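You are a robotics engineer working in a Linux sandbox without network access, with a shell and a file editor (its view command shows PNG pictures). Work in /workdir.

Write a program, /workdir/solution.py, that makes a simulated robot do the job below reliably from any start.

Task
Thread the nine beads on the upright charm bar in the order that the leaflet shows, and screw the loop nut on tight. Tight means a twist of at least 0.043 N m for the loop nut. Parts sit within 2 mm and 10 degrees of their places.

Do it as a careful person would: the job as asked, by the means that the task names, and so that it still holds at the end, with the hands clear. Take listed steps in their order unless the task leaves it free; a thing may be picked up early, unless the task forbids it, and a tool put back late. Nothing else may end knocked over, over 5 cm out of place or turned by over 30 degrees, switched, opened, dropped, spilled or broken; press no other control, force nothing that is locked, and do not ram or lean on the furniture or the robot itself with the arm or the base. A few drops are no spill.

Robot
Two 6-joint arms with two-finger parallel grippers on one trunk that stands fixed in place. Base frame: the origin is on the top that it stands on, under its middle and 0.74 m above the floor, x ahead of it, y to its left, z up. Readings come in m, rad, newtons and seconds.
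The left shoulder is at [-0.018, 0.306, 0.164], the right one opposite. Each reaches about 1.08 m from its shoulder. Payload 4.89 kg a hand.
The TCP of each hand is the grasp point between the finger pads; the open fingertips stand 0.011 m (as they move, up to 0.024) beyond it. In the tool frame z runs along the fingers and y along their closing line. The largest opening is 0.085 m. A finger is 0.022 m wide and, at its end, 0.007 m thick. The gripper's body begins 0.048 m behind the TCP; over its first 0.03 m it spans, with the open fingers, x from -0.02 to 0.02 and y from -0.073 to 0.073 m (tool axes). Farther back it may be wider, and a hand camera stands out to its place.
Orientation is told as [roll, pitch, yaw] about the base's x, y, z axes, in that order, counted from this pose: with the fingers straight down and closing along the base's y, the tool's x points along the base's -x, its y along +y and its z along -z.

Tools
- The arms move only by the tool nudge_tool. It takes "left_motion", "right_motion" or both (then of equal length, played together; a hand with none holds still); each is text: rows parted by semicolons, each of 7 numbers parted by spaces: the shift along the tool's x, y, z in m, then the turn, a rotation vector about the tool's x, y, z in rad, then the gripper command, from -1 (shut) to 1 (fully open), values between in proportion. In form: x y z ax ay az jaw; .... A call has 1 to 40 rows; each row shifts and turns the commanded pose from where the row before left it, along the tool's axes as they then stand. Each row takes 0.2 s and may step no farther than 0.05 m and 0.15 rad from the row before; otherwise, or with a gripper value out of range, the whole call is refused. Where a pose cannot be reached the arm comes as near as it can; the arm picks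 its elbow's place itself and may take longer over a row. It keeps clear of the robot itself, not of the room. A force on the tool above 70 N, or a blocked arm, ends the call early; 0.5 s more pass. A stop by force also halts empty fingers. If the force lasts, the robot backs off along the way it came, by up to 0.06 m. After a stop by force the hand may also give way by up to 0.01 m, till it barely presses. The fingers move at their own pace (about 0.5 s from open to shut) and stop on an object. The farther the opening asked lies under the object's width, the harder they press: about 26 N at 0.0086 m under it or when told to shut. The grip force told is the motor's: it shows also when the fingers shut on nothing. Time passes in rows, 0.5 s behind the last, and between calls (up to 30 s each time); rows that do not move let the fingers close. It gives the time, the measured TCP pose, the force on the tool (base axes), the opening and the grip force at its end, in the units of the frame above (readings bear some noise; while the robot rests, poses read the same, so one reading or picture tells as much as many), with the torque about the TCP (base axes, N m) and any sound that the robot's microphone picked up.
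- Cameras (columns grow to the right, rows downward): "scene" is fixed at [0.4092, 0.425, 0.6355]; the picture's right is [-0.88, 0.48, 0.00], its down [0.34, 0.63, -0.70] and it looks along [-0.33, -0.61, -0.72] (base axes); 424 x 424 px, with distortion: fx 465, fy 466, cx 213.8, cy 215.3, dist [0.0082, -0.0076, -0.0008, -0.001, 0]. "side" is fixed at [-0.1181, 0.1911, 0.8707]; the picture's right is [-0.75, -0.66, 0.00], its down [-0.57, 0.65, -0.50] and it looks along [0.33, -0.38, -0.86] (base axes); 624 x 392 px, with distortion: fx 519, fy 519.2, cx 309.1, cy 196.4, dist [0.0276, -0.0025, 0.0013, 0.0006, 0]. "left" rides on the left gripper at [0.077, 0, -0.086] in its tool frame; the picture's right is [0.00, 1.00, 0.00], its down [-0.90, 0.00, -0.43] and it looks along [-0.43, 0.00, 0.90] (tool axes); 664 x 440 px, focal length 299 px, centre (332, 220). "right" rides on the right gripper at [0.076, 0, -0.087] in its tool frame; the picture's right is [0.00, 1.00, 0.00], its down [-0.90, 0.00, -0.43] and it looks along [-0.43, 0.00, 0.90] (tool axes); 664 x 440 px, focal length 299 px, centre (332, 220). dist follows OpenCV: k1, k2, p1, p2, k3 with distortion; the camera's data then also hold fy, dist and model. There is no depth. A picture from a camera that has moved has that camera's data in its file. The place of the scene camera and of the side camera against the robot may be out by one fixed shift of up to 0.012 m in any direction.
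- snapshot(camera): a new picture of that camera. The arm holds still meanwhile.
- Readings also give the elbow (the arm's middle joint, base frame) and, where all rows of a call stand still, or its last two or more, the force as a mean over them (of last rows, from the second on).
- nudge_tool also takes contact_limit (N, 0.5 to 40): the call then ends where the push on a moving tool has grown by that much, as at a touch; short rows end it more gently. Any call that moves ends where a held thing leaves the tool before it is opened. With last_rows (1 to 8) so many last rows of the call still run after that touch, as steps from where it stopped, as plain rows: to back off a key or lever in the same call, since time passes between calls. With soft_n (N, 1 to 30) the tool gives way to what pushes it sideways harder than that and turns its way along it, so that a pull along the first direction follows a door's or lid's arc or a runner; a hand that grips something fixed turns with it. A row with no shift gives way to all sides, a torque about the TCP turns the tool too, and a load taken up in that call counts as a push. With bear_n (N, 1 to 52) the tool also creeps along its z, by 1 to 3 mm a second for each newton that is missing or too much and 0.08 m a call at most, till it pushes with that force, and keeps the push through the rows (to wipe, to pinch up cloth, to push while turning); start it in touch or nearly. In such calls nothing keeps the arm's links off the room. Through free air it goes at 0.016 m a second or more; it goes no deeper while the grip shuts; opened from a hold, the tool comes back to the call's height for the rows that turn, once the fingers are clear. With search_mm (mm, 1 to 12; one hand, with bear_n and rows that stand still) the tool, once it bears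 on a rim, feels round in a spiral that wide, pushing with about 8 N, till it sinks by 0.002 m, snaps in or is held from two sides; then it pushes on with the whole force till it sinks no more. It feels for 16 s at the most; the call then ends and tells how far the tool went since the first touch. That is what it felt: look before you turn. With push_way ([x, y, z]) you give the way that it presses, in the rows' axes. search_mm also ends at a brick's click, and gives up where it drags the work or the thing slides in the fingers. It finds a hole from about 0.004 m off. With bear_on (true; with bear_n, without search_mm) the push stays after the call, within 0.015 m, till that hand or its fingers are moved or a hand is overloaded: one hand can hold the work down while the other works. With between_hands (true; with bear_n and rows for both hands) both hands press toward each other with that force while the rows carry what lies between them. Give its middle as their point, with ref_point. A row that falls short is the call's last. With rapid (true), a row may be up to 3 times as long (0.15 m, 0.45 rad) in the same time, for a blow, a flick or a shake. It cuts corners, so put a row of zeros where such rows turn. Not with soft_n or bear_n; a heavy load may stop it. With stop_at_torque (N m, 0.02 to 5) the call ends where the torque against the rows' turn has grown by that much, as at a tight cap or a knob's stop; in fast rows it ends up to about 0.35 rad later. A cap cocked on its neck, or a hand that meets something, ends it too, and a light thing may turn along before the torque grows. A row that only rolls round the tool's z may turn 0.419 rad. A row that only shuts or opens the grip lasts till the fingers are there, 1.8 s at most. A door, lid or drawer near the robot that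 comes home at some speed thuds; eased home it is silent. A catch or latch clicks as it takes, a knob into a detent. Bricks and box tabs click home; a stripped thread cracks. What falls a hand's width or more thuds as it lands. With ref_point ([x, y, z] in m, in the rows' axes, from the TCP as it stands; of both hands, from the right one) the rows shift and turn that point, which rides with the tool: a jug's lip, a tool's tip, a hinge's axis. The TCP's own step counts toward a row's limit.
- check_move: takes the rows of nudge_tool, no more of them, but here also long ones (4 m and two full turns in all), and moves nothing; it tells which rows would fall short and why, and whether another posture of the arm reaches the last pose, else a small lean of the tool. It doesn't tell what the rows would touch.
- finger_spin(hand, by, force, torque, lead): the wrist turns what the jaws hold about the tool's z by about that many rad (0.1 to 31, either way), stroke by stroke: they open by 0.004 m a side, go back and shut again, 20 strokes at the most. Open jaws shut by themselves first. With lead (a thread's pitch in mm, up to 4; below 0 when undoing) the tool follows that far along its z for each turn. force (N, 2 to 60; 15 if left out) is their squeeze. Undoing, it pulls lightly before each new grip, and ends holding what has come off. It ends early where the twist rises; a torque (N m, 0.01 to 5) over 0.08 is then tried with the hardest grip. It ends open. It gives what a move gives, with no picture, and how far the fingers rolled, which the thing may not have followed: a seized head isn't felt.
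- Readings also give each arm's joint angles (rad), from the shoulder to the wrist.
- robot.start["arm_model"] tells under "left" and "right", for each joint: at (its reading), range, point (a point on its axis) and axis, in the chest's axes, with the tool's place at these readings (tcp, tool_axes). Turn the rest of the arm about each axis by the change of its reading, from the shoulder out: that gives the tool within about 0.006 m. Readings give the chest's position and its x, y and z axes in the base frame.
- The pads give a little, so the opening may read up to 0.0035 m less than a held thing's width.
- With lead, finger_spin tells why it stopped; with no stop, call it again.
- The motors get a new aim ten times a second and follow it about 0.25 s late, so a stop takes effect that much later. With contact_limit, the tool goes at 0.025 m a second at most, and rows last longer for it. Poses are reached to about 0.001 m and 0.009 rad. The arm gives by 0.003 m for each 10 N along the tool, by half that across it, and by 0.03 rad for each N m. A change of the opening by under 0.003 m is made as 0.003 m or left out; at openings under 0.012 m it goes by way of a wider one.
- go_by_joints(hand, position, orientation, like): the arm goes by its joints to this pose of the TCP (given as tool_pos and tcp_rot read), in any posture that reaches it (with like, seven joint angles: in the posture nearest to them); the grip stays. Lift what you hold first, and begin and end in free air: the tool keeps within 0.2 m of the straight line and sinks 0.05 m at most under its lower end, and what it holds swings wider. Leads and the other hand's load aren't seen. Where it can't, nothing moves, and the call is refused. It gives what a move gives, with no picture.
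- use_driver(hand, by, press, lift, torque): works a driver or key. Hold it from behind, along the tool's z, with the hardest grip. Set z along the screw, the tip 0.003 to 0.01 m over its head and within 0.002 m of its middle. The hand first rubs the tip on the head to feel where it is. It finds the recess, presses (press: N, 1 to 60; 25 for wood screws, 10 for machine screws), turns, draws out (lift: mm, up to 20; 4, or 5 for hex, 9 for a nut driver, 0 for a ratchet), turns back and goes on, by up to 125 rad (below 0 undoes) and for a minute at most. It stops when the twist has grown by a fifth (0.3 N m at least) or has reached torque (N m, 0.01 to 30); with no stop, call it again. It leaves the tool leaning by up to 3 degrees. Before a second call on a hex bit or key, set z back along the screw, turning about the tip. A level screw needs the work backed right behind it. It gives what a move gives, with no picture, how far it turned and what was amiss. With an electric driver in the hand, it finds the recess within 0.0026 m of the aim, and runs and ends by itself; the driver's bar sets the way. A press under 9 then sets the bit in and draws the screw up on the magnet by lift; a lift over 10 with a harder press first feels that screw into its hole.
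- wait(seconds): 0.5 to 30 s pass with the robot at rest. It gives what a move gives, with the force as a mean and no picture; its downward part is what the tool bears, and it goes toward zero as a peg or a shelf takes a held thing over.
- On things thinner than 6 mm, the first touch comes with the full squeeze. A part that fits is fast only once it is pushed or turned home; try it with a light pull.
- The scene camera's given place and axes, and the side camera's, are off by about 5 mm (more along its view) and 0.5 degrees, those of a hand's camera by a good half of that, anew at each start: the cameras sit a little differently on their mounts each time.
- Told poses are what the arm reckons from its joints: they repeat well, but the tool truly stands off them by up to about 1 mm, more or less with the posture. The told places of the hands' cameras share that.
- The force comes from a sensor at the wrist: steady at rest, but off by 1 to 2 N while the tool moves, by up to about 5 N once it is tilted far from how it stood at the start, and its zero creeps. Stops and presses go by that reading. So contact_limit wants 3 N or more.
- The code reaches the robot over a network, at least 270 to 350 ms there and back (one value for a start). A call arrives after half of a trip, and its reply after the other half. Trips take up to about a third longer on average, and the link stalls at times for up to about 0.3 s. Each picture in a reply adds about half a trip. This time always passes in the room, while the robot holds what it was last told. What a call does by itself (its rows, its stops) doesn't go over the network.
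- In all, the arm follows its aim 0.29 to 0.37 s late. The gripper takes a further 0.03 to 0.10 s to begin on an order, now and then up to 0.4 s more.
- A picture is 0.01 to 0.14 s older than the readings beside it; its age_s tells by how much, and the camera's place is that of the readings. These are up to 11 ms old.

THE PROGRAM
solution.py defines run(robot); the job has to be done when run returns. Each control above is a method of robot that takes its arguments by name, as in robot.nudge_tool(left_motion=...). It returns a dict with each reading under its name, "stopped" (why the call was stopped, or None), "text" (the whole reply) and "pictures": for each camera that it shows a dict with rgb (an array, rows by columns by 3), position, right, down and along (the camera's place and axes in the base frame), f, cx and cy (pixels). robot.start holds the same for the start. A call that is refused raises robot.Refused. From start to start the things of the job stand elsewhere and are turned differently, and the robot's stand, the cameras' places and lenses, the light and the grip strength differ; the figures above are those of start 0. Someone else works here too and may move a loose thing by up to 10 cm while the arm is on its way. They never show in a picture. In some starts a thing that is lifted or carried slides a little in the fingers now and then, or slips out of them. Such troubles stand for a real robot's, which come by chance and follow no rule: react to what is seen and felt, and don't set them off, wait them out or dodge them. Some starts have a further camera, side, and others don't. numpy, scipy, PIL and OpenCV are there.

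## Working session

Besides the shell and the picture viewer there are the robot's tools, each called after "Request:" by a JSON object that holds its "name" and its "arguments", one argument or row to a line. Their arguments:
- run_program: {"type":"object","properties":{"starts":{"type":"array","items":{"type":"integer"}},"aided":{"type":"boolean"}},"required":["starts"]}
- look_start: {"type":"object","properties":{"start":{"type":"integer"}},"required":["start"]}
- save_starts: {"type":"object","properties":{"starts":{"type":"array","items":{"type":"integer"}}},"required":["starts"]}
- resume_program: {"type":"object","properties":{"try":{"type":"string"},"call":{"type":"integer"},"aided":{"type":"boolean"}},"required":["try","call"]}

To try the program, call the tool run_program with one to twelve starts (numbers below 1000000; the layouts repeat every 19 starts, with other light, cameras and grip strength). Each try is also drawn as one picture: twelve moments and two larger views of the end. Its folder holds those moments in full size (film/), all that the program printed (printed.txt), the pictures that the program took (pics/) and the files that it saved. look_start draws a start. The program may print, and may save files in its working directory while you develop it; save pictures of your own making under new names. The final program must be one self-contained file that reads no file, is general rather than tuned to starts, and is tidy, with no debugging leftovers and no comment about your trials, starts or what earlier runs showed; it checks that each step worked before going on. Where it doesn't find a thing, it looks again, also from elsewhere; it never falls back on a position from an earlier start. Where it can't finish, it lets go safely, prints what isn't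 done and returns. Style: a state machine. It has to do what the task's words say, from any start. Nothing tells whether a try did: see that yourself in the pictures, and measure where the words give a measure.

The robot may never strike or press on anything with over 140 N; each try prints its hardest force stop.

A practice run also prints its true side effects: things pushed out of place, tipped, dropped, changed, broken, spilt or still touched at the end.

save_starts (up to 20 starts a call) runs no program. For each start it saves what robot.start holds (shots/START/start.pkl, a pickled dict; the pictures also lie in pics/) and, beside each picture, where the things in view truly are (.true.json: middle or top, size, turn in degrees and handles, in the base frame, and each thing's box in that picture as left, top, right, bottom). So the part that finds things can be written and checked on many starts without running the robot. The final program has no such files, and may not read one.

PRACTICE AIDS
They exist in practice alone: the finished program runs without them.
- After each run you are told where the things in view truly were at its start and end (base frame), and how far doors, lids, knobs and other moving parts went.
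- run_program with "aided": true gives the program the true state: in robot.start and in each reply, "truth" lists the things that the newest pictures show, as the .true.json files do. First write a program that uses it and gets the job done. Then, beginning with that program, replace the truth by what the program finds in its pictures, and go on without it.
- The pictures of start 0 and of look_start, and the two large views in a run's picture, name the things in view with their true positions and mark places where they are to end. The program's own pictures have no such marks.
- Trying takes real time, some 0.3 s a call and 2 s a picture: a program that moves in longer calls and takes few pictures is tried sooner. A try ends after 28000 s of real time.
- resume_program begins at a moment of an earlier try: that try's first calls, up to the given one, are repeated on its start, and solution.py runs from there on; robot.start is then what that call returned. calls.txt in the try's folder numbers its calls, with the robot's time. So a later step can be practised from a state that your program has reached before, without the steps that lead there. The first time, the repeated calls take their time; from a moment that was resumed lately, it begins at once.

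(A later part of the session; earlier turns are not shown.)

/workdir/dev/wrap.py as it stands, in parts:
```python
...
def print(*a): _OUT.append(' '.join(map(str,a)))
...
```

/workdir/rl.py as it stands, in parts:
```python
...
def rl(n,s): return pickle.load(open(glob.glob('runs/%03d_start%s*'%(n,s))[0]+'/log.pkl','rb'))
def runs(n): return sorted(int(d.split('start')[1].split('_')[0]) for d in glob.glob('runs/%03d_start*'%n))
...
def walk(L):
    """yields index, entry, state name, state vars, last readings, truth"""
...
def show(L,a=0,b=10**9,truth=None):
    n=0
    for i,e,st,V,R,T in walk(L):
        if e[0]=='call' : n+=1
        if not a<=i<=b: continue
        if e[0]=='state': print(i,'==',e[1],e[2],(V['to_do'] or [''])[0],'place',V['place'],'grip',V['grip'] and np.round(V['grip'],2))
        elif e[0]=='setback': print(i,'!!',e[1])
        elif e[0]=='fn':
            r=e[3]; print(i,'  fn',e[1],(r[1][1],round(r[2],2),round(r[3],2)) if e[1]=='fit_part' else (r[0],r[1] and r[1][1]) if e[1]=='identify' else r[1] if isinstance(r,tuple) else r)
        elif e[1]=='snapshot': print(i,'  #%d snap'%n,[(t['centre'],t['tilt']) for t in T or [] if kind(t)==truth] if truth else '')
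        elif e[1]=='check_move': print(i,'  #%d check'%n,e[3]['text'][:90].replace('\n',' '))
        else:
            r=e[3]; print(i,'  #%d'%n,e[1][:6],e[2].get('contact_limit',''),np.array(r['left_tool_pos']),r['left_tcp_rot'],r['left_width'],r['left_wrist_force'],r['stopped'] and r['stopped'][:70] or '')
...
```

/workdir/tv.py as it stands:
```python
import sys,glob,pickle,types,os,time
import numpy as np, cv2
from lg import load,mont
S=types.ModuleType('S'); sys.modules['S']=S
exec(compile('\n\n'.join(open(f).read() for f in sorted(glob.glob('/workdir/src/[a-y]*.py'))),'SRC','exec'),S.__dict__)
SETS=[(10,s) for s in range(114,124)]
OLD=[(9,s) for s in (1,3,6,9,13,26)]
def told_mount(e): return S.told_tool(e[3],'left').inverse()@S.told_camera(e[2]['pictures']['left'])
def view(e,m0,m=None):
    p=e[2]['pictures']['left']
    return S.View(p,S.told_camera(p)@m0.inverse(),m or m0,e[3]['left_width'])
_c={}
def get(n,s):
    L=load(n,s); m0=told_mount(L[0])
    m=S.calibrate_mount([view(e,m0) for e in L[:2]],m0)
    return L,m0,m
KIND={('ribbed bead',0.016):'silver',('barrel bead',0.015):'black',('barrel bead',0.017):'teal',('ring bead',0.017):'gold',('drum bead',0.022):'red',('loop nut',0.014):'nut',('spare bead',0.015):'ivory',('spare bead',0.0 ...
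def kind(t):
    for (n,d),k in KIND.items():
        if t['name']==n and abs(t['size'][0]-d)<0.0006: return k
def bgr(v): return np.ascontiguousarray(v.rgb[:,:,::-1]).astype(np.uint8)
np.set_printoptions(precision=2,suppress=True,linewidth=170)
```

Request:
{"name": "run_program", "arguments": {
  "starts": [229,231,234,235,237,239,241,242,244,246,194,190],
  "aided": true
}}

```text
start 229: the program ran to its end; ended at 511 s after 222 calls; force stops 0; side effects: none; picture: runs/014_start229/film.png
truly, at the start (base frame, m): ribbed bead middle [0.272, 0.077, 0.008], turned -79.0 degrees; barrel bead middle [0.157, -0.239, 0.011], turned -111.0 degrees; ring bead middle [0.331, 0.04, 0.008], turned -79.0 degrees; barrel bead middle [0.221, -0.211, 0.01], turned -111.0 degrees; drum bead middle [0.223, 0.067, 0.012], turned -79.0 degrees; barrel bead middle [0.233, 0.02, 0.01], turned -79.0 degrees; ring bead middle [0.204, -0.256, 0.008], turned -111.0 degrees; barrel bead middle [0.267, -0.229, 0.011], turned -111.0 degrees; ribbed bead middle [0.25, -0.274, 0.008], turned -111.0 degrees; loop nut middle [0.174, -0.194, 0.017], turned -86.0 degrees; charm leaflet middle [0.525, -0.103, 0.133], turned -90.0 degrees; square stone middle [0.375, 0.185, 0.01], turned -117.0 degrees; spare bead middle [0.321, 0.087, 0.011], turned -79.0 degrees; spare stone middle [0.378, 0.236, 0.01], turned -70.0 degrees; charm bar middle [0.31, -0.092, 0.094], turned -90.0 degrees; collar leaflet middle [0.559, 0.395, 0.133], turned -90.0 degrees
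truly, at the end (base frame, m): ribbed bead middle [0.31, -0.092, 0.075], turned -76.0 degrees; barrel bead middle [0.31, -0.093, 0.154], turned -148.0 degrees; ring bead middle [0.31, -0.092, 0.143], turned -78.0 degrees; barrel bead middle [0.31, -0.092, 0.106], turned -106.0 degrees; drum bead middle [0.31, -0.093, 0.119], turned -35.0 degrees; barrel bead middle [0.31, -0.092, 0.133], turned -78.0 degrees; ring bead middle [0.31, -0.092, 0.096], turned -86.0 degrees; barrel bead middle [0.31, -0.092, 0.085], turned -123.0 degrees; ribbed bead middle [0.31, -0.093, 0.164], turned -110.0 degrees; loop nut middle [0.31, -0.093, 0.183], turned -92.0 degrees; charm bar middle [0.31, -0.092, 0.094], turned -89.0 degrees; charm leaflet middle [0.525, -0.103, 0.133], turned -90.0 degrees; spare bead middle [0.282, 0.03, 0.01], turned -79.0 degrees; bead tray middle [0.277, 0.053, 0.005], turned -79.0 degrees; spare bead middle [0.322, 0.087, 0.011], turned -79.0 degrees; bead tray middle [0.212, -0.234, 0.005], turned -111.0 degrees
['Done.'] 2 setbacks

start 231: the program ran to its end; ended at 528 s after 233 calls; force stops 0; side effects: none; picture: runs/014_start231/film.png
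truly, at the start (base frame, m): ribbed bead middle [0.243, 0.131, 0.008], turned -82.0 degrees; barrel bead middle [0.195, -0.218, 0.011], turned -78.0 degrees; ring bead middle [0.299, 0.09, 0.008], turned -82.0 degrees; barrel bead middle [0.234, -0.161, 0.01], turned -78.0 degrees; drum bead middle [0.194, 0.124, 0.012], turned -82.0 degrees; barrel bead middle [0.2, 0.076, 0.01], turned -82.0 degrees; ring bead middle [0.244, -0.208, 0.008], turned -78.0 degrees; barrel bead middle [0.283, -0.151, 0.011], turned -78.0 degrees; ribbed bead middle [0.293, -0.198, 0.008], turned -78.0 degrees; loop nut middle [0.185, -0.171, 0.017], turned -53.0 degrees; charm leaflet middle [0.524, -0.172, 0.133], turned -84.0 degrees; collar leaflet middle [0.509, 0.445, 0.133], turned -90.0 degrees; square stone middle [0.325, 0.235, 0.01], turned -117.0 degrees; spare stone middle [0.328, 0.286, 0.01], turned -70.0 degrees; spare bead middle [0.293, 0.137, 0.011], turned -82.0 degrees; drop stone middle [0.276, 0.236, 0.01], turned -66.0 degrees
truly, at the end (base frame, m): ribbed bead middle [0.259, -0.042, 0.075], turned -76.0 degrees; barrel bead middle [0.259, -0.044, 0.154], turned -106.0 degrees; ring bead middle [0.26, -0.044, 0.143], turned -76.0 degrees; barrel bead middle [0.26, -0.043, 0.106], turned -69.0 degrees; drum bead middle [0.26, -0.043, 0.119], turned -94.0 degrees; barrel bead middle [0.26, -0.044, 0.133], turned -77.0 degrees; ring bead middle [0.26, -0.042, 0.096], turned -53.0 degrees; barrel bead middle [0.26, -0.042, 0.085], turned -73.0 degrees; ribbed bead middle [0.26, -0.045, 0.164], turned -75.0 degrees; loop nut middle [0.26, -0.046, 0.183], turned -86.0 degrees; charm bar middle [0.26, -0.042, 0.094], turned -88.0 degrees; spare bead middle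 [0.25, 0.083, 0.01], turned -82.0 degrees; bead tray middle [0.239, -0.184, 0.005], turned -78.0 degrees; bead tray middle [0.246, 0.107, 0.005], turned -82.0 degrees; spare bead middle [0.293, 0.137, 0.011], turned -82.0 degrees; charm leaflet middle [0.524, -0.172, 0.133], turned -84.0 degrees
['Done.'] 4 setbacks

start 234: the program ran to its end; ended at 496 s after 223 calls; force stops 0; side effects: none; picture: runs/014_start234/film.png
truly, at the start (base frame, m): ribbed bead middle [0.166, 0.114, 0.008], turned -78.0 degrees; barrel bead middle [0.203, -0.219, 0.011], turned -108.0 degrees; ring bead middle [0.224, 0.077, 0.008], turned -78.0 degrees; barrel bead middle [0.265, -0.188, 0.01], turned -108.0 degrees; drum bead middle [0.117, 0.104, 0.012], turned -78.0 degrees; barrel bead middle [0.126, 0.057, 0.01], turned -78.0 degrees; ring bead middle [0.25, -0.234, 0.008], turned -108.0 degrees; barrel bead middle [0.312, -0.203, 0.011], turned -108.0 degrees; ribbed bead middle [0.298, -0.249, 0.008], turned -108.0 degrees; loop nut middle [0.217, -0.173, 0.017], turned -83.0 degrees; charm leaflet middle [0.537, -0.017, 0.133], turned -83.0 degrees; charm bar middle [0.26, -0.042, 0.094], turned -90.0 degrees; bead tray middle [0.258, -0.211, 0.005], turned -108.0 degrees; square stone middle [0.325, 0.235, 0.01], turned -117.0 degrees
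truly, at the end (base frame, m): ribbed bead middle [0.26, -0.042, 0.075], turned -89.0 degrees; barrel bead middle [0.259, -0.045, 0.154], turned -106.0 degrees; ring bead middle [0.26, -0.044, 0.143], turned -77.0 degrees; barrel bead middle [0.26, -0.043, 0.105], turned -105.0 degrees; drum bead middle [0.26, -0.044, 0.119], turned -32.0 degrees; barrel bead middle [0.26, -0.044, 0.133], turned -77.0 degrees; ring bead middle [0.26, -0.043, 0.096], turned -81.0 degrees; barrel bead middle [0.26, -0.042, 0.085], turned -89.0 degrees; ribbed bead middle [0.259, -0.045, 0.164], turned -106.0 degrees; loop nut middle [0.26, -0.046, 0.183], turned -90.0 degrees; charm bar middle [0.26, -0.042, 0.094], turned -88.0 degrees; spare bead middle [0.175, 0.067, 0.01], turned -78.0 degrees; spare bead middle [0.215, 0.124, 0.011], turned -78.0 degrees; bead tray middle [0.171, 0.091, 0.005], turned -78.0 degrees; bead tray middle [0.258, -0.211, 0.005], turned -108.0 degrees; charm leaflet middle [0.537, -0.017, 0.133], turned -83.0 degrees
['Done.'] 2 setbacks

start 235: the program ran to its end; ended at 553 s after 236 calls; force stops 0; side effects: none; picture: runs/014_start235/film.png
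truly, at the start (base frame, m): ribbed bead middle [0.305, 0.118, 0.008], turned -79.0 degrees; barrel bead middle [0.248, -0.207, 0.011], turned -79.0 degrees; ring bead middle [0.363, 0.08, 0.008], turned -79.0 degrees; barrel bead middle [0.288, -0.15, 0.01], turned -79.0 degrees; drum bead middle [0.255, 0.109, 0.012], turned -79.0 degrees; barrel bead middle [0.264, 0.062, 0.01], turned -79.0 degrees; ring bead middle [0.297, -0.197, 0.008], turned -79.0 degrees; barrel bead middle [0.337, -0.141, 0.011], turned -79.0 degrees; ribbed bead middle [0.347, -0.188, 0.008], turned -79.0 degrees; loop nut middle [0.239, -0.16, 0.017], turned -54.0 degrees; charm leaflet middle [0.545, -0.111, 0.133], turned -93.0 degrees; collar leaflet middle [0.509, 0.445, 0.133], turned -90.0 degrees; spare bead middle [0.354, 0.128, 0.011], turned -79.0 degrees; bead tray middle [0.293, -0.174, 0.005], turned -79.0 degrees; square stone middle [0.325, 0.235, 0.01], turned -117.0 degrees; charm bar middle [0.26, -0.042, 0.094], turned -90.0 degrees
truly, at the end (base frame, m): ribbed bead middle [0.26, -0.041, 0.075], turned -122.0 degrees; barrel bead middle [0.26, -0.043, 0.154], turned -76.0 degrees; ring bead middle [0.26, -0.043, 0.143], turned -77.0 degrees; barrel bead middle [0.26, -0.042, 0.106], turned -82.0 degrees; drum bead middle [0.26, -0.042, 0.119], turned -101.0 degrees; barrel bead middle [0.26, -0.043, 0.133], turned -32.0 degrees; ring bead middle [0.26, -0.042, 0.096], turned -95.0 degrees; barrel bead middle [0.26, -0.042, 0.085], turned -54.0 degrees; ribbed bead middle [0.26, -0.043, 0.164], turned -74.0 degrees; loop nut middle [0.26, -0.044, 0.183], turned -90.0 degrees; charm bar middle [0.26, -0.042, 0.094], turned -88.0 degrees; spare bead middle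 [0.313, 0.071, 0.01], turned -79.0 degrees; bead tray middle [0.293, -0.174, 0.005], turned -79.0 degrees; bead tray middle [0.309, 0.095, 0.005], turned -79.0 degrees; spare bead middle [0.354, 0.128, 0.011], turned -79.0 degrees; charm leaflet middle [0.545, -0.111, 0.133], turned -93.0 degrees
['Done.'] 5 setbacks

start 237: the program ran to its end; ended at 511 s after 228 calls; force stops 0; side effects: none; picture: runs/014_start237/film.png
truly, at the start (base frame, m): ribbed bead middle [0.27, 0.12, 0.008], turned -79.0 degrees; barrel bead middle [0.236, -0.22, 0.011], turned -99.0 degrees; ring bead middle [0.329, 0.082, 0.008], turned -79.0 degrees; barrel bead middle [0.293, -0.18, 0.01], turned -99.0 degrees; drum bead middle [0.221, 0.11, 0.012], turned -79.0 degrees; barrel bead middle [0.231, 0.063, 0.01], turned -79.0 degrees; ring bead middle [0.286, -0.227, 0.008], turned -99.0 degrees; barrel bead middle [0.342, -0.187, 0.011], turned -99.0 degrees; ribbed bead middle [0.335, -0.235, 0.008], turned -99.0 degrees; loop nut middle [0.244, -0.172, 0.017], turned -74.0 degrees; charm leaflet middle [0.553, -0.064, 0.133], turned -84.0 degrees; collar leaflet middle [0.509, 0.445, 0.133], turned -90.0 degrees; square stone middle [0.325, 0.235, 0.01], turned -117.0 degrees; spare stone middle [0.328, 0.286, 0.01], turned -70.0 degrees; spare bead middle [0.319, 0.129, 0.011], turned -79.0 degrees; drop stone middle [0.276, 0.236, 0.01], turned -66.0 degrees
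truly, at the end (base frame, m): ribbed bead middle [0.26, -0.042, 0.075], turned -76.0 degrees; barrel bead middle [0.26, -0.045, 0.154], turned -99.0 degrees; ring bead middle [0.26, -0.044, 0.143], turned -79.0 degrees; barrel bead middle [0.26, -0.043, 0.106], turned -106.0 degrees; drum bead middle [0.26, -0.043, 0.119], turned -97.0 degrees; barrel bead middle [0.26, -0.044, 0.133], turned -63.0 degrees; ring bead middle [0.26, -0.043, 0.096], turned -80.0 degrees; barrel bead middle [0.26, -0.042, 0.085], turned -78.0 degrees; ribbed bead middle [0.26, -0.045, 0.164], turned -99.0 degrees; loop nut middle [0.26, -0.045, 0.183], turned -92.0 degrees; charm bar middle [0.26, -0.042, 0.094], turned -90.0 degrees; spare bead middle [0.28, 0.073, 0.01], turned -79.0 degrees; bead tray middle [0.275, 0.096, 0.005], turned -79.0 degrees; bead tray middle [0.289, -0.204, 0.005], turned -99.0 degrees; spare bead middle [0.319, 0.129, 0.011], turned -79.0 degrees; charm leaflet middle [0.553, -0.064, 0.133], turned -84.0 degrees
['Done.'] 3 setbacks

start 239: the program ran to its end; ended at 515 s after 224 calls; force stops 0; side effects: none; picture: runs/014_start239/film.png
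truly, at the start (base frame, m): ribbed bead middle [0.287, 0.054, 0.008], turned -100.0 degrees; barrel bead middle [0.175, -0.258, 0.011], turned -112.0 degrees; ring bead middle [0.328, -0.003, 0.008], turned -100.0 degrees; barrel bead middle [0.24, -0.232, 0.01], turned -112.0 degrees; drum bead middle [0.238, 0.062, 0.012], turned -100.0 degrees; barrel bead middle [0.229, 0.015, 0.01], turned -100.0 degrees; ring bead middle [0.222, -0.276, 0.008], turned -112.0 degrees; barrel bead middle [0.286, -0.25, 0.011], turned -112.0 degrees; ribbed bead middle [0.268, -0.295, 0.008], turned -112.0 degrees; loop nut middle [0.193, -0.213, 0.017], turned -87.0 degrees; charm leaflet middle [0.533, -0.141, 0.133], turned -82.0 degrees; spare bead middle [0.336, 0.045, 0.011], turned -100.0 degrees
truly, at the end (base frame, m): ribbed bead middle [0.26, -0.092, 0.075], turned -102.0 degrees; barrel bead middle [0.261, -0.095, 0.154], turned -158.0 degrees; ring bead middle [0.26, -0.093, 0.096], turned -101.0 degrees; barrel bead middle [0.26, -0.093, 0.105], turned -166.0 degrees; drum bead middle [0.261, -0.094, 0.119], turned -56.0 degrees; barrel bead middle [0.26, -0.095, 0.133], turned -88.0 degrees; ring bead middle [0.26, -0.095, 0.143], turned -112.0 degrees; barrel bead middle [0.26, -0.092, 0.085], turned -125.0 degrees; ribbed bead middle [0.26, -0.096, 0.164], turned -112.0 degrees; loop nut middle [0.26, -0.096, 0.183], turned -89.0 degrees; charm bar middle [0.26, -0.092, 0.094], turned -90.0 degrees; spare bead middle [0.278, 0.006, 0.01], turned -100.0 degrees; bead tray middle [0.283, 0.03, 0.005], turned -100.0 degrees; spare bead middle [0.336, 0.045, 0.011], turned -100.0 degrees; bead tray middle [0.231, -0.254, 0.005], turned -112.0 degrees; charm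 leaflet middle [0.533, -0.141, 0.133], turned -82.0 degrees
['Done.'] 2 setbacks

start 241: the program ran to its end; ended at 537 s after 220 calls; force stops 0; side effects: none; picture: runs/014_start241/film.png
truly, at the start (base frame, m): ribbed bead middle [0.198, 0.027, 0.008], turned -95.0 degrees; barrel bead middle [0.218, -0.329, 0.011], turned -101.0 degrees; ring bead middle [0.244, -0.026, 0.008], turned -95.0 degrees; barrel bead middle [0.276, -0.292, 0.01], turned -101.0 degrees; drum bead middle [0.148, 0.031, 0.012], turned -95.0 degrees; barrel bead middle [0.144, -0.017, 0.01], turned -95.0 degrees; ring bead middle [0.267, -0.339, 0.008], turned -101.0 degrees; barrel bead middle [0.325, -0.301, 0.011], turned -101.0 degrees; ribbed bead middle [0.316, -0.348, 0.008], turned -101.0 degrees; loop nut middle [0.227, -0.282, 0.017], turned -76.0 degrees; charm bar middle [0.31, -0.142, 0.094], turned -90.0 degrees; spare bead middle [0.248, 0.022, 0.011], turned -95.0 degrees; charm leaflet middle [0.562, -0.246, 0.133], turned -101.0 degrees; square stone middle [0.375, 0.135, 0.01], turned -117.0 degrees; spare bead middle [0.194, -0.021, 0.01], turned -95.0 degrees; drop stone middle [0.326, 0.136, 0.01], turned -66.0 degrees
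truly, at the end (base frame, m): ribbed bead middle [0.31, -0.142, 0.075], turned -98.0 degrees; barrel bead middle [0.311, -0.145, 0.154], turned -174.0 degrees; ring bead middle [0.311, -0.142, 0.096], turned -101.0 degrees; barrel bead middle [0.31, -0.144, 0.133], turned -99.0 degrees; drum bead middle [0.31, -0.144, 0.119], turned -85.0 degrees; barrel bead middle [0.31, -0.143, 0.105], turned -98.0 degrees; ring bead middle [0.31, -0.145, 0.143], turned -99.0 degrees; barrel bead middle [0.31, -0.142, 0.085], turned -32.0 degrees; ribbed bead middle [0.31, -0.146, 0.164], turned -99.0 degrees; loop nut middle [0.31, -0.146, 0.183], turned -88.0 degrees; charm bar middle [0.31, -0.142, 0.094], turned -89.0 degrees; spare bead middle [0.194, -0.021, 0.01], turned -95.0 degrees; spare bead middle [0.248, 0.022, 0.011], turned -95.0 degrees; charm leaflet middle [0.562, -0.246, 0.133], turned -101.0 degrees; bead tray middle [0.271, -0.315, 0.005], turned -101.0 degrees; bead tray middle [0.196, 0.003, 0.005], turned -95.0 degrees
['Done.'] 2 setbacks

start 242: the program ran to its end; ended at 494 s after 218 calls; force stops 0; side effects: none; picture: runs/014_start242/film.png
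truly, at the start (base frame, m): ribbed bead middle [0.307, 0.11, 0.008], turned -78.0 degrees; barrel bead middle [0.146, -0.191, 0.011], turned -95.0 degrees; ring bead middle [0.366, 0.073, 0.008], turned -78.0 degrees; barrel bead middle [0.2, -0.148, 0.01], turned -95.0 degrees; drum bead middle [0.258, 0.099, 0.012], turned -78.0 degrees; barrel bead middle [0.268, 0.052, 0.01], turned -78.0 degrees; ring bead middle [0.196, -0.196, 0.008], turned -95.0 degrees; barrel bead middle [0.25, -0.153, 0.011], turned -95.0 degrees; ribbed bead middle [0.246, -0.2, 0.008], turned -95.0 degrees; loop nut middle [0.151, -0.143, 0.017], turned -70.0 degrees; charm leaflet middle [0.582, -0.121, 0.133], turned -99.0 degrees; square stone middle [0.375, 0.235, 0.01], turned -117.0 degrees; spare bead middle [0.356, 0.12, 0.011], turned -78.0 degrees; collar leaflet middle [0.559, 0.445, 0.133], turned -90.0 degrees; spare stone middle [0.378, 0.286, 0.01], turned -70.0 degrees; drop stone middle [0.326, 0.236, 0.01], turned -66.0 degrees
truly, at the end (base frame, m): ribbed bead middle [0.31, -0.041, 0.075], turned -76.0 degrees; barrel bead middle [0.309, -0.045, 0.154], turned -93.0 degrees; ring bead middle [0.31, -0.044, 0.143], turned -76.0 degrees; barrel bead middle [0.31, -0.043, 0.106], turned -100.0 degrees; drum bead middle [0.31, -0.044, 0.119], turned -16.0 degrees; barrel bead middle [0.31, -0.044, 0.133], turned -69.0 degrees; ring bead middle [0.31, -0.042, 0.096], turned -94.0 degrees; barrel bead middle [0.31, -0.042, 0.085], turned -147.0 degrees; ribbed bead middle [0.309, -0.045, 0.164], turned -94.0 degrees; loop nut middle [0.31, -0.045, 0.183], turned -81.0 degrees; charm bar middle [0.31, -0.042, 0.094], turned -88.0 degrees; spare bead middle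 [0.317, 0.063, 0.01], turned -78.0 degrees; bead tray middle [0.312, 0.086, 0.005], turned -78.0 degrees; spare bead middle [0.356, 0.12, 0.011], turned -78.0 degrees; bead tray middle [0.198, -0.172, 0.005], turned -95.0 degrees; charm leaflet middle [0.582, -0.121, 0.133], turned -99.0 degrees
['Done.'] 1 setbacks

start 244: the program ran to its end; ended at 542 s after 223 calls; force stops 0; side effects: none; picture: runs/014_start244/film.png
truly, at the start (base frame, m): ribbed bead middle [0.189, 0.106, 0.008], turned -78.0 degrees; barrel bead middle [0.17, -0.229, 0.011], turned -84.0 degrees; ring bead middle [0.248, 0.069, 0.008], turned -78.0 degrees; barrel bead middle [0.215, -0.176, 0.01], turned -84.0 degrees; drum bead middle [0.141, 0.095, 0.012], turned -78.0 degrees; barrel bead middle [0.15, 0.048, 0.01], turned -78.0 degrees; ring bead middle [0.219, -0.224, 0.008], turned -84.0 degrees; barrel bead middle [0.265, -0.171, 0.011], turned -84.0 degrees; ribbed bead middle [0.269, -0.219, 0.008], turned -84.0 degrees; loop nut middle [0.165, -0.181, 0.017], turned -59.0 degrees; charm leaflet middle [0.496, -0.096, 0.133], turned -87.0 degrees; collar leaflet middle [0.509, 0.445, 0.133], turned -90.0 degrees; square stone middle [0.325, 0.235, 0.01], turned -117.0 degrees; spare stone middle [0.328, 0.286, 0.01], turned -70.0 degrees; drop stone middle [0.276, 0.236, 0.01], turned -66.0 degrees; stone tray middle [0.275, 0.26, 0.005], turned -90.0 degrees
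truly, at the end (base frame, m): ribbed bead middle [0.26, -0.041, 0.075], turned -77.0 degrees; barrel bead middle [0.26, -0.044, 0.154], turned -113.0 degrees; ring bead middle [0.26, -0.043, 0.143], turned -74.0 degrees; barrel bead middle [0.26, -0.042, 0.106], turned -103.0 degrees; drum bead middle [0.26, -0.042, 0.119], turned -33.0 degrees; barrel bead middle [0.26, -0.043, 0.133], turned -80.0 degrees; ring bead middle [0.26, -0.041, 0.096], turned -94.0 degrees; barrel bead middle [0.26, -0.041, 0.085], turned -67.0 degrees; ribbed bead middle [0.26, -0.044, 0.164], turned -69.0 degrees; loop nut middle [0.26, -0.045, 0.183], turned -84.0 degrees; charm bar middle [0.26, -0.042, 0.094], turned -88.0 degrees; spare bead middle [0.199, 0.059, 0.01], turned -78.0 degrees; charm leaflet middle [0.496, -0.096, 0.133], turned -87.0 degrees; bead tray middle [0.194, 0.082, 0.005], turned -78.0 degrees; spare bead middle [0.238, 0.116, 0.011], turned -78.0 degrees; bead tray middle [0.217, -0.2, 0.005], turned -84.0 degrees
['Done.'] 2 setbacks

start 246: the program ran to its end; ended at 566 s after 235 calls; force stops 0; side effects: none; picture: runs/014_start246/film.png
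truly, at the start (base frame, m): ribbed bead middle [0.214, 0.121, 0.008], turned -85.0 degrees; barrel bead middle [0.236, -0.205, 0.011], turned -89.0 degrees; ring bead middle [0.268, 0.078, 0.008], turned -85.0 degrees; barrel bead middle [0.284, -0.156, 0.01], turned -89.0 degrees; drum bead middle [0.165, 0.117, 0.012], turned -85.0 degrees; barrel bead middle [0.169, 0.069, 0.01], turned -85.0 degrees; ring bead middle [0.286, -0.204, 0.008], turned -89.0 degrees; barrel bead middle [0.334, -0.154, 0.011], turned -89.0 degrees; ribbed bead middle [0.336, -0.202, 0.008], turned -89.0 degrees; loop nut middle [0.234, -0.157, 0.017], turned -64.0 degrees; charm leaflet middle [0.533, -0.134, 0.133], turned -83.0 degrees; collar leaflet middle [0.509, 0.445, 0.133], turned -90.0 degrees; square stone middle [0.325, 0.235, 0.01], turned -117.0 degrees; bead tray middle [0.285, -0.18, 0.005], turned -89.0 degrees; spare stone middle [0.328, 0.286, 0.01], turned -70.0 degrees; spare bead middle [0.264, 0.125, 0.011], turned -85.0 degrees
truly, at the end (base frame, m): ribbed bead middle [0.26, -0.042, 0.075], turned -142.0 degrees; barrel bead middle [0.26, -0.045, 0.154], turned -87.0 degrees; ring bead middle [0.26, -0.044, 0.143], turned -84.0 degrees; barrel bead middle [0.26, -0.043, 0.106], turned -82.0 degrees; drum bead middle [0.26, -0.043, 0.119], turned -36.0 degrees; barrel bead middle [0.26, -0.044, 0.133], turned -84.0 degrees; ring bead middle [0.26, -0.042, 0.096], turned -86.0 degrees; barrel bead middle [0.26, -0.042, 0.085], turned -8.0 degrees; ribbed bead middle [0.26, -0.045, 0.164], turned -87.0 degrees; loop nut middle [0.26, -0.046, 0.183], turned -80.0 degrees; charm bar middle [0.26, -0.042, 0.094], turned -88.0 degrees; spare bead middle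 [0.218, 0.073, 0.01], turned -85.0 degrees; bead tray middle [0.285, -0.18, 0.005], turned -89.0 degrees; bead tray middle [0.216, 0.097, 0.005], turned -85.0 degrees; spare bead middle [0.264, 0.125, 0.011], turned -85.0 degrees; charm leaflet middle [0.533, -0.134, 0.133], turned -83.0 degrees
['Done.'] 4 setbacks

start 194: the program ran to its end; ended at 531 s after 225 calls; force stops 0; side effects: none; picture: runs/014_start194/film.png
truly, at the start (base frame, m): ribbed bead middle [0.223, 0.077, 0.008], turned -94.0 degrees; barrel bead middle [0.219, -0.253, 0.011], turned -83.0 degrees; ring bead middle [0.269, 0.025, 0.008], turned -94.0 degrees; barrel bead middle [0.263, -0.199, 0.01], turned -83.0 degrees; drum bead middle [0.173, 0.08, 0.012], turned -94.0 degrees; barrel bead middle [0.17, 0.033, 0.01], turned -94.0 degrees; ring bead middle [0.269, -0.247, 0.008], turned -83.0 degrees; barrel bead middle [0.313, -0.193, 0.011], turned -83.0 degrees; ribbed bead middle [0.318, -0.241, 0.008], turned -83.0 degrees; loop nut middle [0.213, -0.205, 0.017], turned -58.0 degrees; charm leaflet middle [0.529, -0.152, 0.133], turned -103.0 degrees
truly, at the end (base frame, m): ribbed bead middle [0.26, -0.091, 0.075], turned -96.0 degrees; barrel bead middle [0.261, -0.095, 0.154], turned -80.0 degrees; ring bead middle [0.261, -0.094, 0.143], turned -94.0 degrees; barrel bead middle [0.26, -0.093, 0.105], turned -84.0 degrees; drum bead middle [0.261, -0.094, 0.119], turned -52.0 degrees; barrel bead middle [0.261, -0.094, 0.133], turned -94.0 degrees; ring bead middle [0.26, -0.092, 0.096], turned -32.0 degrees; barrel bead middle [0.26, -0.092, 0.085], turned -122.0 degrees; ribbed bead middle [0.261, -0.095, 0.164], turned -80.0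 degrees; loop nut middle [0.26, -0.096, 0.183], turned -90.0 degrees; charm bar middle [0.26, -0.092, 0.094], turned -89.0 degrees; spare bead middle [0.22, 0.029, 0.01], turned -94.0 degrees; bead tray middle [0.266, -0.223, 0.005], turned -83.0 degrees; bead tray middle [0.221, 0.053, 0.005], turned -94.0 degrees; spare bead middle [0.273, 0.073, 0.011], turned -94.0 degrees; charm leaflet middle [0.529, -0.152, 0.133], turned -103.0 degrees
['Done.'] 2 setbacks

start 190: the program ran to its end; ended at 560 s after 258 calls; force stops 0; side effects: none; picture: runs/014_start190/film.png
truly, at the start (base frame, m): ribbed bead middle [0.235, 0.038, 0.008], turned -92.0 degrees; barrel bead middle [0.122, -0.305, 0.011], turned -89.0 degrees; ring bead middle [0.283, -0.012, 0.008], turned -92.0 degrees; barrel bead middle [0.171, -0.256, 0.01], turned -89.0 degrees; drum bead middle [0.185, 0.04, 0.012], turned -92.0 degrees; barrel bead middle [0.183, -0.008, 0.01], turned -92.0 degrees; ring bead middle [0.172, -0.304, 0.008], turned -89.0 degrees; barrel bead middle [0.221, -0.255, 0.011], turned -89.0 degrees; ribbed bead middle [0.222, -0.303, 0.008], turned -89.0 degrees; loop nut middle [0.121, -0.257, 0.017], turned -64.0 degrees; charm leaflet middle [0.488, -0.127, 0.133], turned -91.0 degrees; charm bar middle [0.26, -0.142, 0.094], turned -90.0 degrees; spare bead middle [0.285, 0.036, 0.011], turned -92.0 degrees; spare bead middle [0.233, -0.01, 0.01], turned -92.0 degrees; bead tray middle [0.234, 0.014, 0.005], turned -92.0 degrees; square stone middle [0.325, 0.135, 0.01], turned -117.0 degrees
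truly, at the end (base frame, m): ribbed bead middle [0.26, -0.141, 0.075], turned -105.0 degrees; barrel bead middle [0.26, -0.143, 0.154], turned -151.0 degrees; ring bead middle [0.26, -0.142, 0.096], turned -104.0 degrees; barrel bead middle [0.26, -0.143, 0.133], turned -89.0 degrees; drum bead middle [0.26, -0.143, 0.119], turned -51.0 degrees; barrel bead middle [0.26, -0.142, 0.106], turned -98.0 degrees; ring bead middle [0.26, -0.143, 0.143], turned -81.0 degrees; barrel bead middle [0.26, -0.142, 0.085], turned -35.0 degrees; ribbed bead middle [0.26, -0.144, 0.164], turned -73.0 degrees; loop nut middle [0.26, -0.145, 0.183], turned -93.0 degrees; charm bar middle [0.26, -0.142, 0.094], turned -89.0 degrees; charm leaflet middle [0.488, -0.127, 0.133], turned -91.0 degrees; spare bead middle [0.233, -0.01, 0.01], turned -92.0 degrees; bead tray middle [0.234, 0.014, 0.005], turned -92.0 degrees; bead tray middle [0.172, -0.281, 0.005], turned -89.0 degrees; spare bead middle [0.285, 0.036, 0.011], turned -92.0 degrees
['Done.'] 4 setbacks
```

```bash
cd /workdir && cat > a12.py <<'E'
from rl import *
np.set_printoptions(precision=1)
for n in map(int,sys.argv[1:]):
  for s in runs(n):
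    L=rl(n,s); tips=[]; sb=[]; tr=None; sc=[]
    for i,e,st,V,R,T in walk(L):
        if T and tr is None:
            b=[t for t in T if t['name']=='charm bar']
            if b: tr=np.array(b[0]['centre'][:2])
        if e[0]=='fn' and e[1]=='find_tip' and e[3] is not None: tips.append(e[3][:2])
        if e[0]=='fn' and e[1]=='stack_change': sc.append(e[3])
        if e[0]=='setback': sb.append('%d:%s'%(i,e[1][:34]))
    t=(np.array(tips)-tr)*1000
    print(s,'x',t[1:,0],'y',t[1:,1]); print('    ',np.round(sorted(sc)[:3],2).tolist(),sb)
E
python3 a12.py 14
```

```text
190 x [-1.2 -1.  -0.8 -0.2 -0.7 -0.5 -0.4 -0.3  0.3 -0.4 -0.2  0.2] y [-1.1 -0.9 -2.5 -3.9 -3.5 -3.8 -4.  -4.  -4.  -3.9 -4.  -3.9]
     [0.4000000059604645, 1.2000000476837158, 1.2000000476837158] ['38:that is ivory, not silver', "271:the black part isn't where it was ", "296:the bead didn't go over the bar's ", '347:that is nut, not silver']
194 x [-0.7 -0.4 -0.8  0.1 -0.6 -0.4 -0.9 -0.3 -0.8 -0.8 -0.4] y [-1.4 -1.4 -3.  -4.3 -4.1 -4.  -4.1 -4.1 -4.1 -4.2 -4.1]
     [0.4099999964237213, 1.2599999904632568, 1.2799999713897705] ['290:that is nut, not silver', '301:that is ivory, not silver']
229 x [-0.7 -0.8 -1.3 -1.7 -1.7 -1.2 -0.4 -0.4 -0.8 -1.  -0.4] y [-0.9 -1.  -2.7 -3.8 -3.7 -3.6 -3.6 -3.8 -3.9 -4.  -3.9]
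     [0.6200000047683716, 1.1699999570846558, 1.309999942779541] ['289:that is ivory, not silver', '300:that is nut, not silver']
231 x [-1.2 -0.9 -1.1  0.  -0.4 -0.5 -0.1 -0.   0.1 -0.7 -0.7] y [-0.7 -0.7 -0.9 -3.3 -3.3 -3.4 -3.4 -3.6 -3.7 -3.5 -3.3]
     [0.4399999976158142, 1.2400000095367432, 1.350000023841858] ["131:the teal part isn't where it was s", '173:the fingers need more room', '306:that is ivory, not silver', '317:that is nut, not silver']
234 x [-0.3 -0.2 -0.1 -0.9 -1.  -0.9 -0.7  0.2 -0.6 -0.8 -0.2] y [-0.7 -0.6 -2.3 -3.9 -3.5 -3.5 -3.7 -3.6 -3.9 -3.5 -3.6]
     [0.30000001192092896, 1.2200000286102295, 1.2699999809265137] ['38:that is ivory, not silver', '300:that is nut, not silver']
235 x [-1.1 -0.8 -1.1 -0.4 -0.4 -0.4 -0.2 -0.3 -0.2  0.  -0.2] y [-0.4 -0.8 -2.4 -3.2 -3.2 -3.7 -3.2 -3.7 -3.3 -3.6 -3.5]
     [0.3799999952316284, 1.159999966621399, 1.2899999618530273] ['38:that is nut, not silver', '49:that is ivory, not silver', "57:the silver part isn't where it was", '192:the fingers need more room', '232:the fingers need more room']
237 x [-0.7 -0.9 -0.7 -0.6 -0.2 -0.4 -0.3 -0.8 -1.3 -1.6 -1.9] y [-1.2 -1.2 -1.8 -2.5 -3.8 -3.8 -3.5 -3.5 -4.1 -4.  -4. ]
     [0.41999998688697815, 1.1299999952316284, 1.340000033378601] ['38:that is nut, not silver', '49:that is ivory, not silver', '186:the fingers need more room']
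239 x [-0.5 -0.4  0.3 -0.3 -0.  -0.4 -0.2 -0.3  0.2 -0.1  0.3] y [-1.3 -1.3 -3.8 -3.5 -4.1 -3.5 -4.1 -3.9 -4.2 -4.2 -4.2]
     [0.44999998807907104, 1.2300000190734863, 1.2899999618530273] ['38:that is ivory, not silver', '49:that is nut, not silver']
241 x [-0.5 -0.4 -0.5  0.3  0.4  0.5 -0.   0.4 -0.6  0.   0.3] y [-1.2 -1.1 -1.6 -3.8 -3.7 -3.9 -3.9 -4.1 -4.1 -3.9 -4.1]
     [0.5400000214576721, 1.159999966621399, 1.2400000095367432] ['286:that is ivory, not silver', '297:that is nut, not silver']
242 x [-1.1 -0.8 -0.8 -0.8 -1.1 -0.4 -0.  -0.5 -1.4 -1.  -0.1] y [-0.9 -1.1 -1.  -3.6 -3.7 -3.6 -3.6 -3.6 -4.  -4.2 -3.9]
     [0.46000000834465027, 1.2200000286102295, 1.350000023841858] ['38:that is ivory, not silver']
244 x [-0.2 -0.3  0.1 -0.1  0.7 -0.1  0.3  0.5  0.6  0.3  0.6] y [-1.1 -1.4 -2.6 -3.5 -3.7 -3.6 -3.7 -3.9 -4.  -3.9 -3.9]
     [0.5799999833106995, 1.1699999570846558, 1.2300000190734863] ['38:that is ivory, not silver', '299:that is nut, not silver']
246 x [-0.6 -0.8 -0.6 -1.7 -1.3 -1.2 -0.1  0.2 -0.2  0.1  0. ] y [-0.8 -0.8 -0.8 -3.2 -3.7 -3.1 -3.5 -3.6 -3.6 -3.9 -3.7]
     [0.38999998569488525, 1.1399999856948853, 1.2799999713897705] ['38:that is ivory, not silver', '49:that is nut, not silver', "88:the black part isn't where it was ", '99:the fingers need more room']
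```

```bash
cd /workdir && cat > a13.py <<'E'
from rl import *
for s in (242,246,231):
    L=rl(14,s); last=None
    for i,e,st,V,R,T in walk(L):
        if T and e[0]=='call' and e[1]=='snapshot':
            b=[t for t in T if t['name']=='charm bar']
            if b:
                k=(b[0]['centre'],b[0]['yaw'],b[0]['tilt'],b[0]['foot_top_z'])
                if k!=last: print(s,i,st,k,b[0]['size'] if last is None else ''); last=k
    print([ (t['name'],t['centre'],t['size'],t['yaw']) for t in T if 'vice' in t['name'] or 'stand' in t['name']])
E
python3 a13.py | head -40; python3 rl.py 14 242 96 122; ls runs/014_start242/film
```

```text
242 5 calibrate ([0.31, -0.042, 0.094], -90.0, 1, [0.012, 0.176]) [0.045, 0.012, 0.163]
242 68 check_bead ([0.31, -0.042, 0.094], -90.0, 1, [0.011, 0.176]) 
242 99 check_bead ([0.31, -0.042, 0.094], -90.0, 3, [0.011, 0.176]) 
242 347 start_nut ([0.31, -0.042, 0.094], -90.0, 2, [0.011, 0.176]) 
242 349 start_nut ([0.31, -0.042, 0.098], -90.0, 2, [0.016, 0.18]) 
[]
246 5 calibrate ([0.26, -0.042, 0.094], -90.0, 1, [0.012, 0.176]) [0.045, 0.012, 0.163]
246 127 check_bead ([0.26, -0.042, 0.094], -90.0, 2, [0.011, 0.176]) 
246 158 check_bead ([0.26, -0.042, 0.094], -90.0, 3, [0.011, 0.176]) 
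246 376 start_nut ([0.26, -0.042, 0.094], -90.0, 2, [0.011, 0.176]) 
246 378 start_nut ([0.26, -0.042, 0.099], -90.0, 2, [0.016, 0.181]) 
[]
231 5 calibrate ([0.26, -0.042, 0.094], -90.0, 1, [0.012, 0.176]) [0.045, 0.012, 0.163]
231 58 check_bead ([0.26, -0.042, 0.094], -90.0, 1, [0.011, 0.176]) 
231 91 check_bead ([0.26, -0.042, 0.094], -90.0, 3, [0.011, 0.176]) 
231 375 start_nut ([0.26, -0.042, 0.094], -91.0, 2, [0.011, 0.176]) 
231 377 start_nut ([0.26, -0.042, 0.099], -91.0, 2, [0.016, 0.181]) 
[]
96   #57 nudge_  [ 0.3088 -0.0436  0.1352] [-0.007, 0.005, 0.009] 0.0335 [1.0, 0.1, 0.3] 
97 == check_bead 102.5 black place [ 0.2496 -0.153 ] grip [0.79 0.  ]
98   #58 nudge_  [ 0.3081 -0.0426  0.2251] [-0.002, -0.002, -0.003] 0.0335 [0.6, 0.0, -0.5] 
99   #59 snap 
100   fn stack_change 1.5896689
101 == survey 104.5 gold place [ 0.2496 -0.153 ] grip [0.79 0.  ]
102   #60 nudge_  [ 0.3105 -0.0806  0.3   ] [0.005, 0.297, -0.002] 0.085 [1.0, -0.9, 0.3] 
103   #61 snap 
104 == approach 107.2 gold place [ 0.1959 -0.1954] grip None
105   #62 check every row is in reach
106   #63 nudge_  [ 0.1948 -0.1962  0.07  ] [0.0, 0.003, 0.0] 0.0302 [1.0, 0.0, -0.3] 
107   #64 snap 
108   fn fit_bead ('F', array([ 0.1951, -0.1954,  0.008 ]), array([[1., 0., 0.],
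       [0., 1., 0.],
       [0., 0., 1.]]))
109   fn identify ('gold', array([ 0.1951, -0.1954,  0.008 ]))
110 == grasp 111.5 gold place [ 0.1951 -0.1954] grip [0. 0.]
111   #65 nudge_  [ 0.1959 -0.195   0.0565] [0.0, 0.003, 0.0] 0.0302 [0.3, -0.2, 0.3] 
112   #66 nudge_  [ 0.1945 -0.1957  0.0567] [-0.001, -0.005, 0.0] 0.0302 [0.4, -0.1, 0.5] 
113   #67 nudge_ 3.0 [ 0.1949 -0.1958  0.0273] [0.0, 0.003, 0.0] 0.0302 [0.3, -0.1, 1.2] stopped in row 17 (left hand): the force on the tool changed by as muc
114   #68 nudge_  [ 0.1946 -0.1946  0.0294] [0.0, 0.003, 0.0] 0.0302 [0.9, -0.9, -0.6] 
115   #69 snap 
116   fn fit_bead ('F', array([ 0.1955, -0.1954,  0.0084]), array([[1., 0., 0.],
       [0., 1., 0.],
       [0., 0., 1.]]))
117   #70 nudge_  [ 0.1947 -0.1947  0.0294] [0.0, 0.003, 0.0] 0.0169 [0.7, -0.6, -0.7] 
118 == aim 121.6 gold place [ 0.1951 -0.1954] grip [0. 0.]
119   #71 nudge_  [ 0.3083 -0.0433  0.2255] [0.002, -0.003, 0.0] 0.0169 [0.3, -0.7, -0.2] 
120   #72 snap 
121   fn find_tip [ 0.3092 -0.0456  0.175 ]
122   fn fit_held_bead ('F', array([ 0.3089, -0.0433,  0.2043]), array([[ 1.    , -0.0002, -0.0061],
       [ 0.0002,  1.    , -0.0015],
       [ 0.0061,  0.0015,  1.    ]]))
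00_0s.png
01_26s.png
02_48s.png
03_70s.png
04_92s.png
05_114s.png
06_137s.png
07_176s.png
08_221s.png
09_275s.png
10_327s.png
11_494s.png
```

```bash
cd /workdir && python3 - <<'E'
import re
s=open('rl.py').read()
s=s.replace("if e[1]=='fit_part' else","if e[1].startswith('fit_') else"); open('rl.py','w').write(s)
E
python3 rl.py 14 190 272 335 black | cut -c1-210
```

```text
272 == survey 269.6 black place [ 0.1263 -0.3011] grip [-2.36  0.  ]
273   #168 nudge_  [ 0.3113 -0.0806  0.299 ] [0.003, 0.306, 0.002] 0.0848 [0.0, -0.6, -0.1] 
274   #169 snap [([0.181, -0.29, 0.011], 0), ([0.261, -0.142, 0.085], 3)]
275 == approach 275.6 black place [ 0.1782 -0.2935] grip None
276   #170 check every row is in reach
277   #171 nudge_  [ 0.1787 -0.2935  0.071 ] [0.002, -0.002, 0.518] 0.028 [0.9, 0.4, -0.2] 
278   #172 snap [([0.181, -0.29, 0.011], 0), ([0.261, -0.142, 0.085], 3)]
279   fn fit_bead (array([ 0.1802, -0.2901,  0.0105]), np.float64(1.55), np.float32(0.89))
280   fn identify ('black', array([ 0.1802, -0.2901,  0.0105]))
281 == grasp 280.2 black place [ 0.1802 -0.2901] grip [0.52 0.  ]
282   #173 nudge_  [ 0.1802 -0.2899  0.0568] [-0.005, 0.005, 0.527] 0.028 [0.0, 0.2, 1.8] 
283   #174 nudge_ 3.0 [ 0.1805 -0.2898  0.0279] [0.002, -0.002, 0.527] 0.028 [-0.8, 0.0, 1.9] stopped in row 17 (left hand): the force on the tool changed by as muc
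284   #175 nudge_  [ 0.1793 -0.2904  0.0298] [0.002, -0.002, 0.527] 0.028 [0.3, 1.0, 0.7] 
285   #176 snap [([0.181, -0.29, 0.011], 0), ([0.261, -0.142, 0.085], 3)]
286   fn fit_bead (array([ 0.1798, -0.2905,  0.0113]), np.float64(1.5), np.float32(1.08))
287   #177 nudge_  [ 0.1795 -0.2904  0.0296] [0.002, -0.002, 0.518] 0.0147 [0.4, 0.5, 0.7] 
288 == aim 289.0 black place [ 0.1802 -0.2901] grip [0.52 0.  ]
289   #178 nudge_  [ 0.259  -0.1444  0.2244] [-0.005, 0.0, 0.005] 0.0147 [-0.1, 0.1, 1.1] 
290   #179 snap [([0.261, -0.145, 0.205], 0), ([0.261, -0.142, 0.085], 3)]
291   fn find_tip [ 0.2603 -0.146   0.175 ]
292   fn fit_held_bead (array([ 0.2592, -0.1448,  0.2063]), np.float64(1.85), 0.0)
293 == thread_bead 292.1 black place [ 0.1802 -0.2901] grip [0.52 0.  ]
294   #180 nudge_  [ 0.2597 -0.1464  0.2158] [0.003, -0.003, -0.005] 0.0147 [0.7, 0.4, 1.0] 
295   #181 nudge_ 3.0 [ 0.2602 -0.1466  0.1922] [0.005, -0.002, -0.005] 0.0147 [-0.9, 0.2, 0.3] stopped in row 14 (left hand): the force on the tool changed by as muc
296 !! the bead didn't go over the bar's tip
297 == put_down 297.4 black place [ 0.1802 -0.2901] grip [0.52 0.  ]
298   #182 nudge_  [ 0.3095 -0.0803  0.3005] [-0.004, 0.297, -0.005] 0.0147 [0.8, -0.8, -0.1] 
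299   #183 snap [([0.306, -0.08, 0.282], 17), ([0.261, -0.142, 0.085], 3)]
300   #184 check every row is in reach
301   #185 nudge_  [ 0.18   -0.2895  0.0407] [0.009, 0.0, -0.004] 0.0147 [0.3, 0.1, 0.9] 
302   #186 nudge_ 3.0 [ 0.1802 -0.2893  0.0294] [0.0, 0.004, -0.003] 0.0147 [-0.1, -0.5, 1.1] stopped in row 7 (left hand): the force on the tool changed by as much
303   #187 nudge_  [ 0.1802 -0.2893  0.0294] [0.002, 0.004, -0.003] 0.0275 [0.6, -0.6, 0.5] 
304   #188 nudge_  [ 0.179  -0.2891  0.2248] [0.004, -0.002, -0.003] 0.0275 [-0.1, 0.1, -0.1] 
305 == survey 309.2 black place [ 0.1802 -0.2901] grip [0.52 0.  ]
306   #189 nudge_  [ 0.31   -0.0802  0.2998] [-0.005, 0.302, -0.001] 0.0853 [0.3, -0.3, 0.2] 
307   #190 snap [([0.182, -0.289, 0.011], 0), ([0.261, -0.142, 0.085], 3)]
308 == approach 312.3 black place [ 0.1798 -0.2933] grip None
309   #191 check every row is in reach
310   #192 nudge_  [ 0.1801 -0.2933  0.0695] [-0.002, -0.004, 0.517] 0.0285 [0.6, 0.0, 1.1] 
311   #193 snap [([0.182, -0.289, 0.011], 0), ([0.261, -0.142, 0.085], 3)]
312   fn fit_bead (array([ 0.1808, -0.2899,  0.0105]), np.float64(1.53), np.float32(1.11))
313   fn identify ('black', array([ 0.1808, -0.2899,  0.0105]))
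314 == grasp 316.9 black place [ 0.1808 -0.2899] grip [0.52 0.  ]
315   #194 nudge_  [ 0.1808 -0.2892  0.0574] [0.005, 0.004, 0.525] 0.0285 [0.2, -0.4, 0.8] 
316   #195 nudge_ 3.0 [ 0.1809 -0.2895  0.0276] [0.0, -0.004, 0.525] 0.0285 [0.2, 0.0, 1.4] stopped in row 18 (left hand): the force on the tool changed by as muc
317   #196 nudge_  [ 0.1808 -0.2895  0.0299] [-0.001, -0.004, 0.525] 0.0285 [0.7, 0.4, 0.9] 
318   #197 snap [([0.182, -0.289, 0.011], 0), ([0.261, -0.142, 0.085], 3)]
319   fn fit_bead (array([ 0.1808, -0.2899,  0.011 ]), np.float64(1.55), np.float32(1.04))
320   #198 nudge_  [ 0.1809 -0.2895  0.0299] [0.005, 0.002, 0.526] 0.0147 [0.4, 0.0, 1.0] 
321 == aim 325.9 black place [ 0.1808 -0.2899] grip [0.52 0.  ]
322   #199 nudge_  [ 0.2592 -0.1456  0.2244] [-0.006, 0.002, 0.002] 0.0147 [0.6, 0.1, 1.2] 
323   #200 snap [([0.26, -0.146, 0.205], 1), ([0.261, -0.142, 0.085], 3)]
324   fn find_tip [ 0.2596 -0.1459  0.175 ]
325   fn fit_held_bead (array([ 0.2595, -0.146 ,  0.2055]), np.float64(1.94), 0.0)
326 == thread_bead 329.0 black place [ 0.1808 -0.2899] grip [0.52 0.  ]
327   #201 nudge_  [ 0.2596 -0.1463  0.215 ] [0.003, 0.0, 0.003] 0.0147 [0.1, -0.1, 0.2] 
328   #202 nudge_ 3.0 [ 0.2605 -0.1452  0.1892] [0.003, 0.0, 0.003] 0.0147 [-0.2, -0.3, 0.9] 
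329   #203 nudge_ 4.0 [ 0.2599 -0.1466  0.1732] [0.003, 0.0, 0.003] 0.0147 [0.3, 0.5, 1.2] stopped in row 4 (left hand): the force on the tool changed by as much
330   #204 nudge_  [ 0.2599 -0.1465  0.1732] [0.003, 0.0, 0.003] 0.0147 [0.2, 0.4, 1.4] 
331   #205 nudge_  [ 0.2599 -0.1466  0.1732] [0.012, -0.002, 0.003] 0.0335 [0.8, -0.1, 0.3] 
332 == check_bead 338.5 black place [ 0.1808 -0.2899] grip [0.52 0.  ]
333   #206 nudge_  [ 0.2598 -0.145   0.2248] [-0.002, 0.002, 0.0] 0.0335 [0.2, 0.0, 0.0] 
334   #207 snap [([0.261, -0.146, 0.154], 3), ([0.261, -0.142, 0.085], 3)]
335   fn stack_change 1.1982411
```

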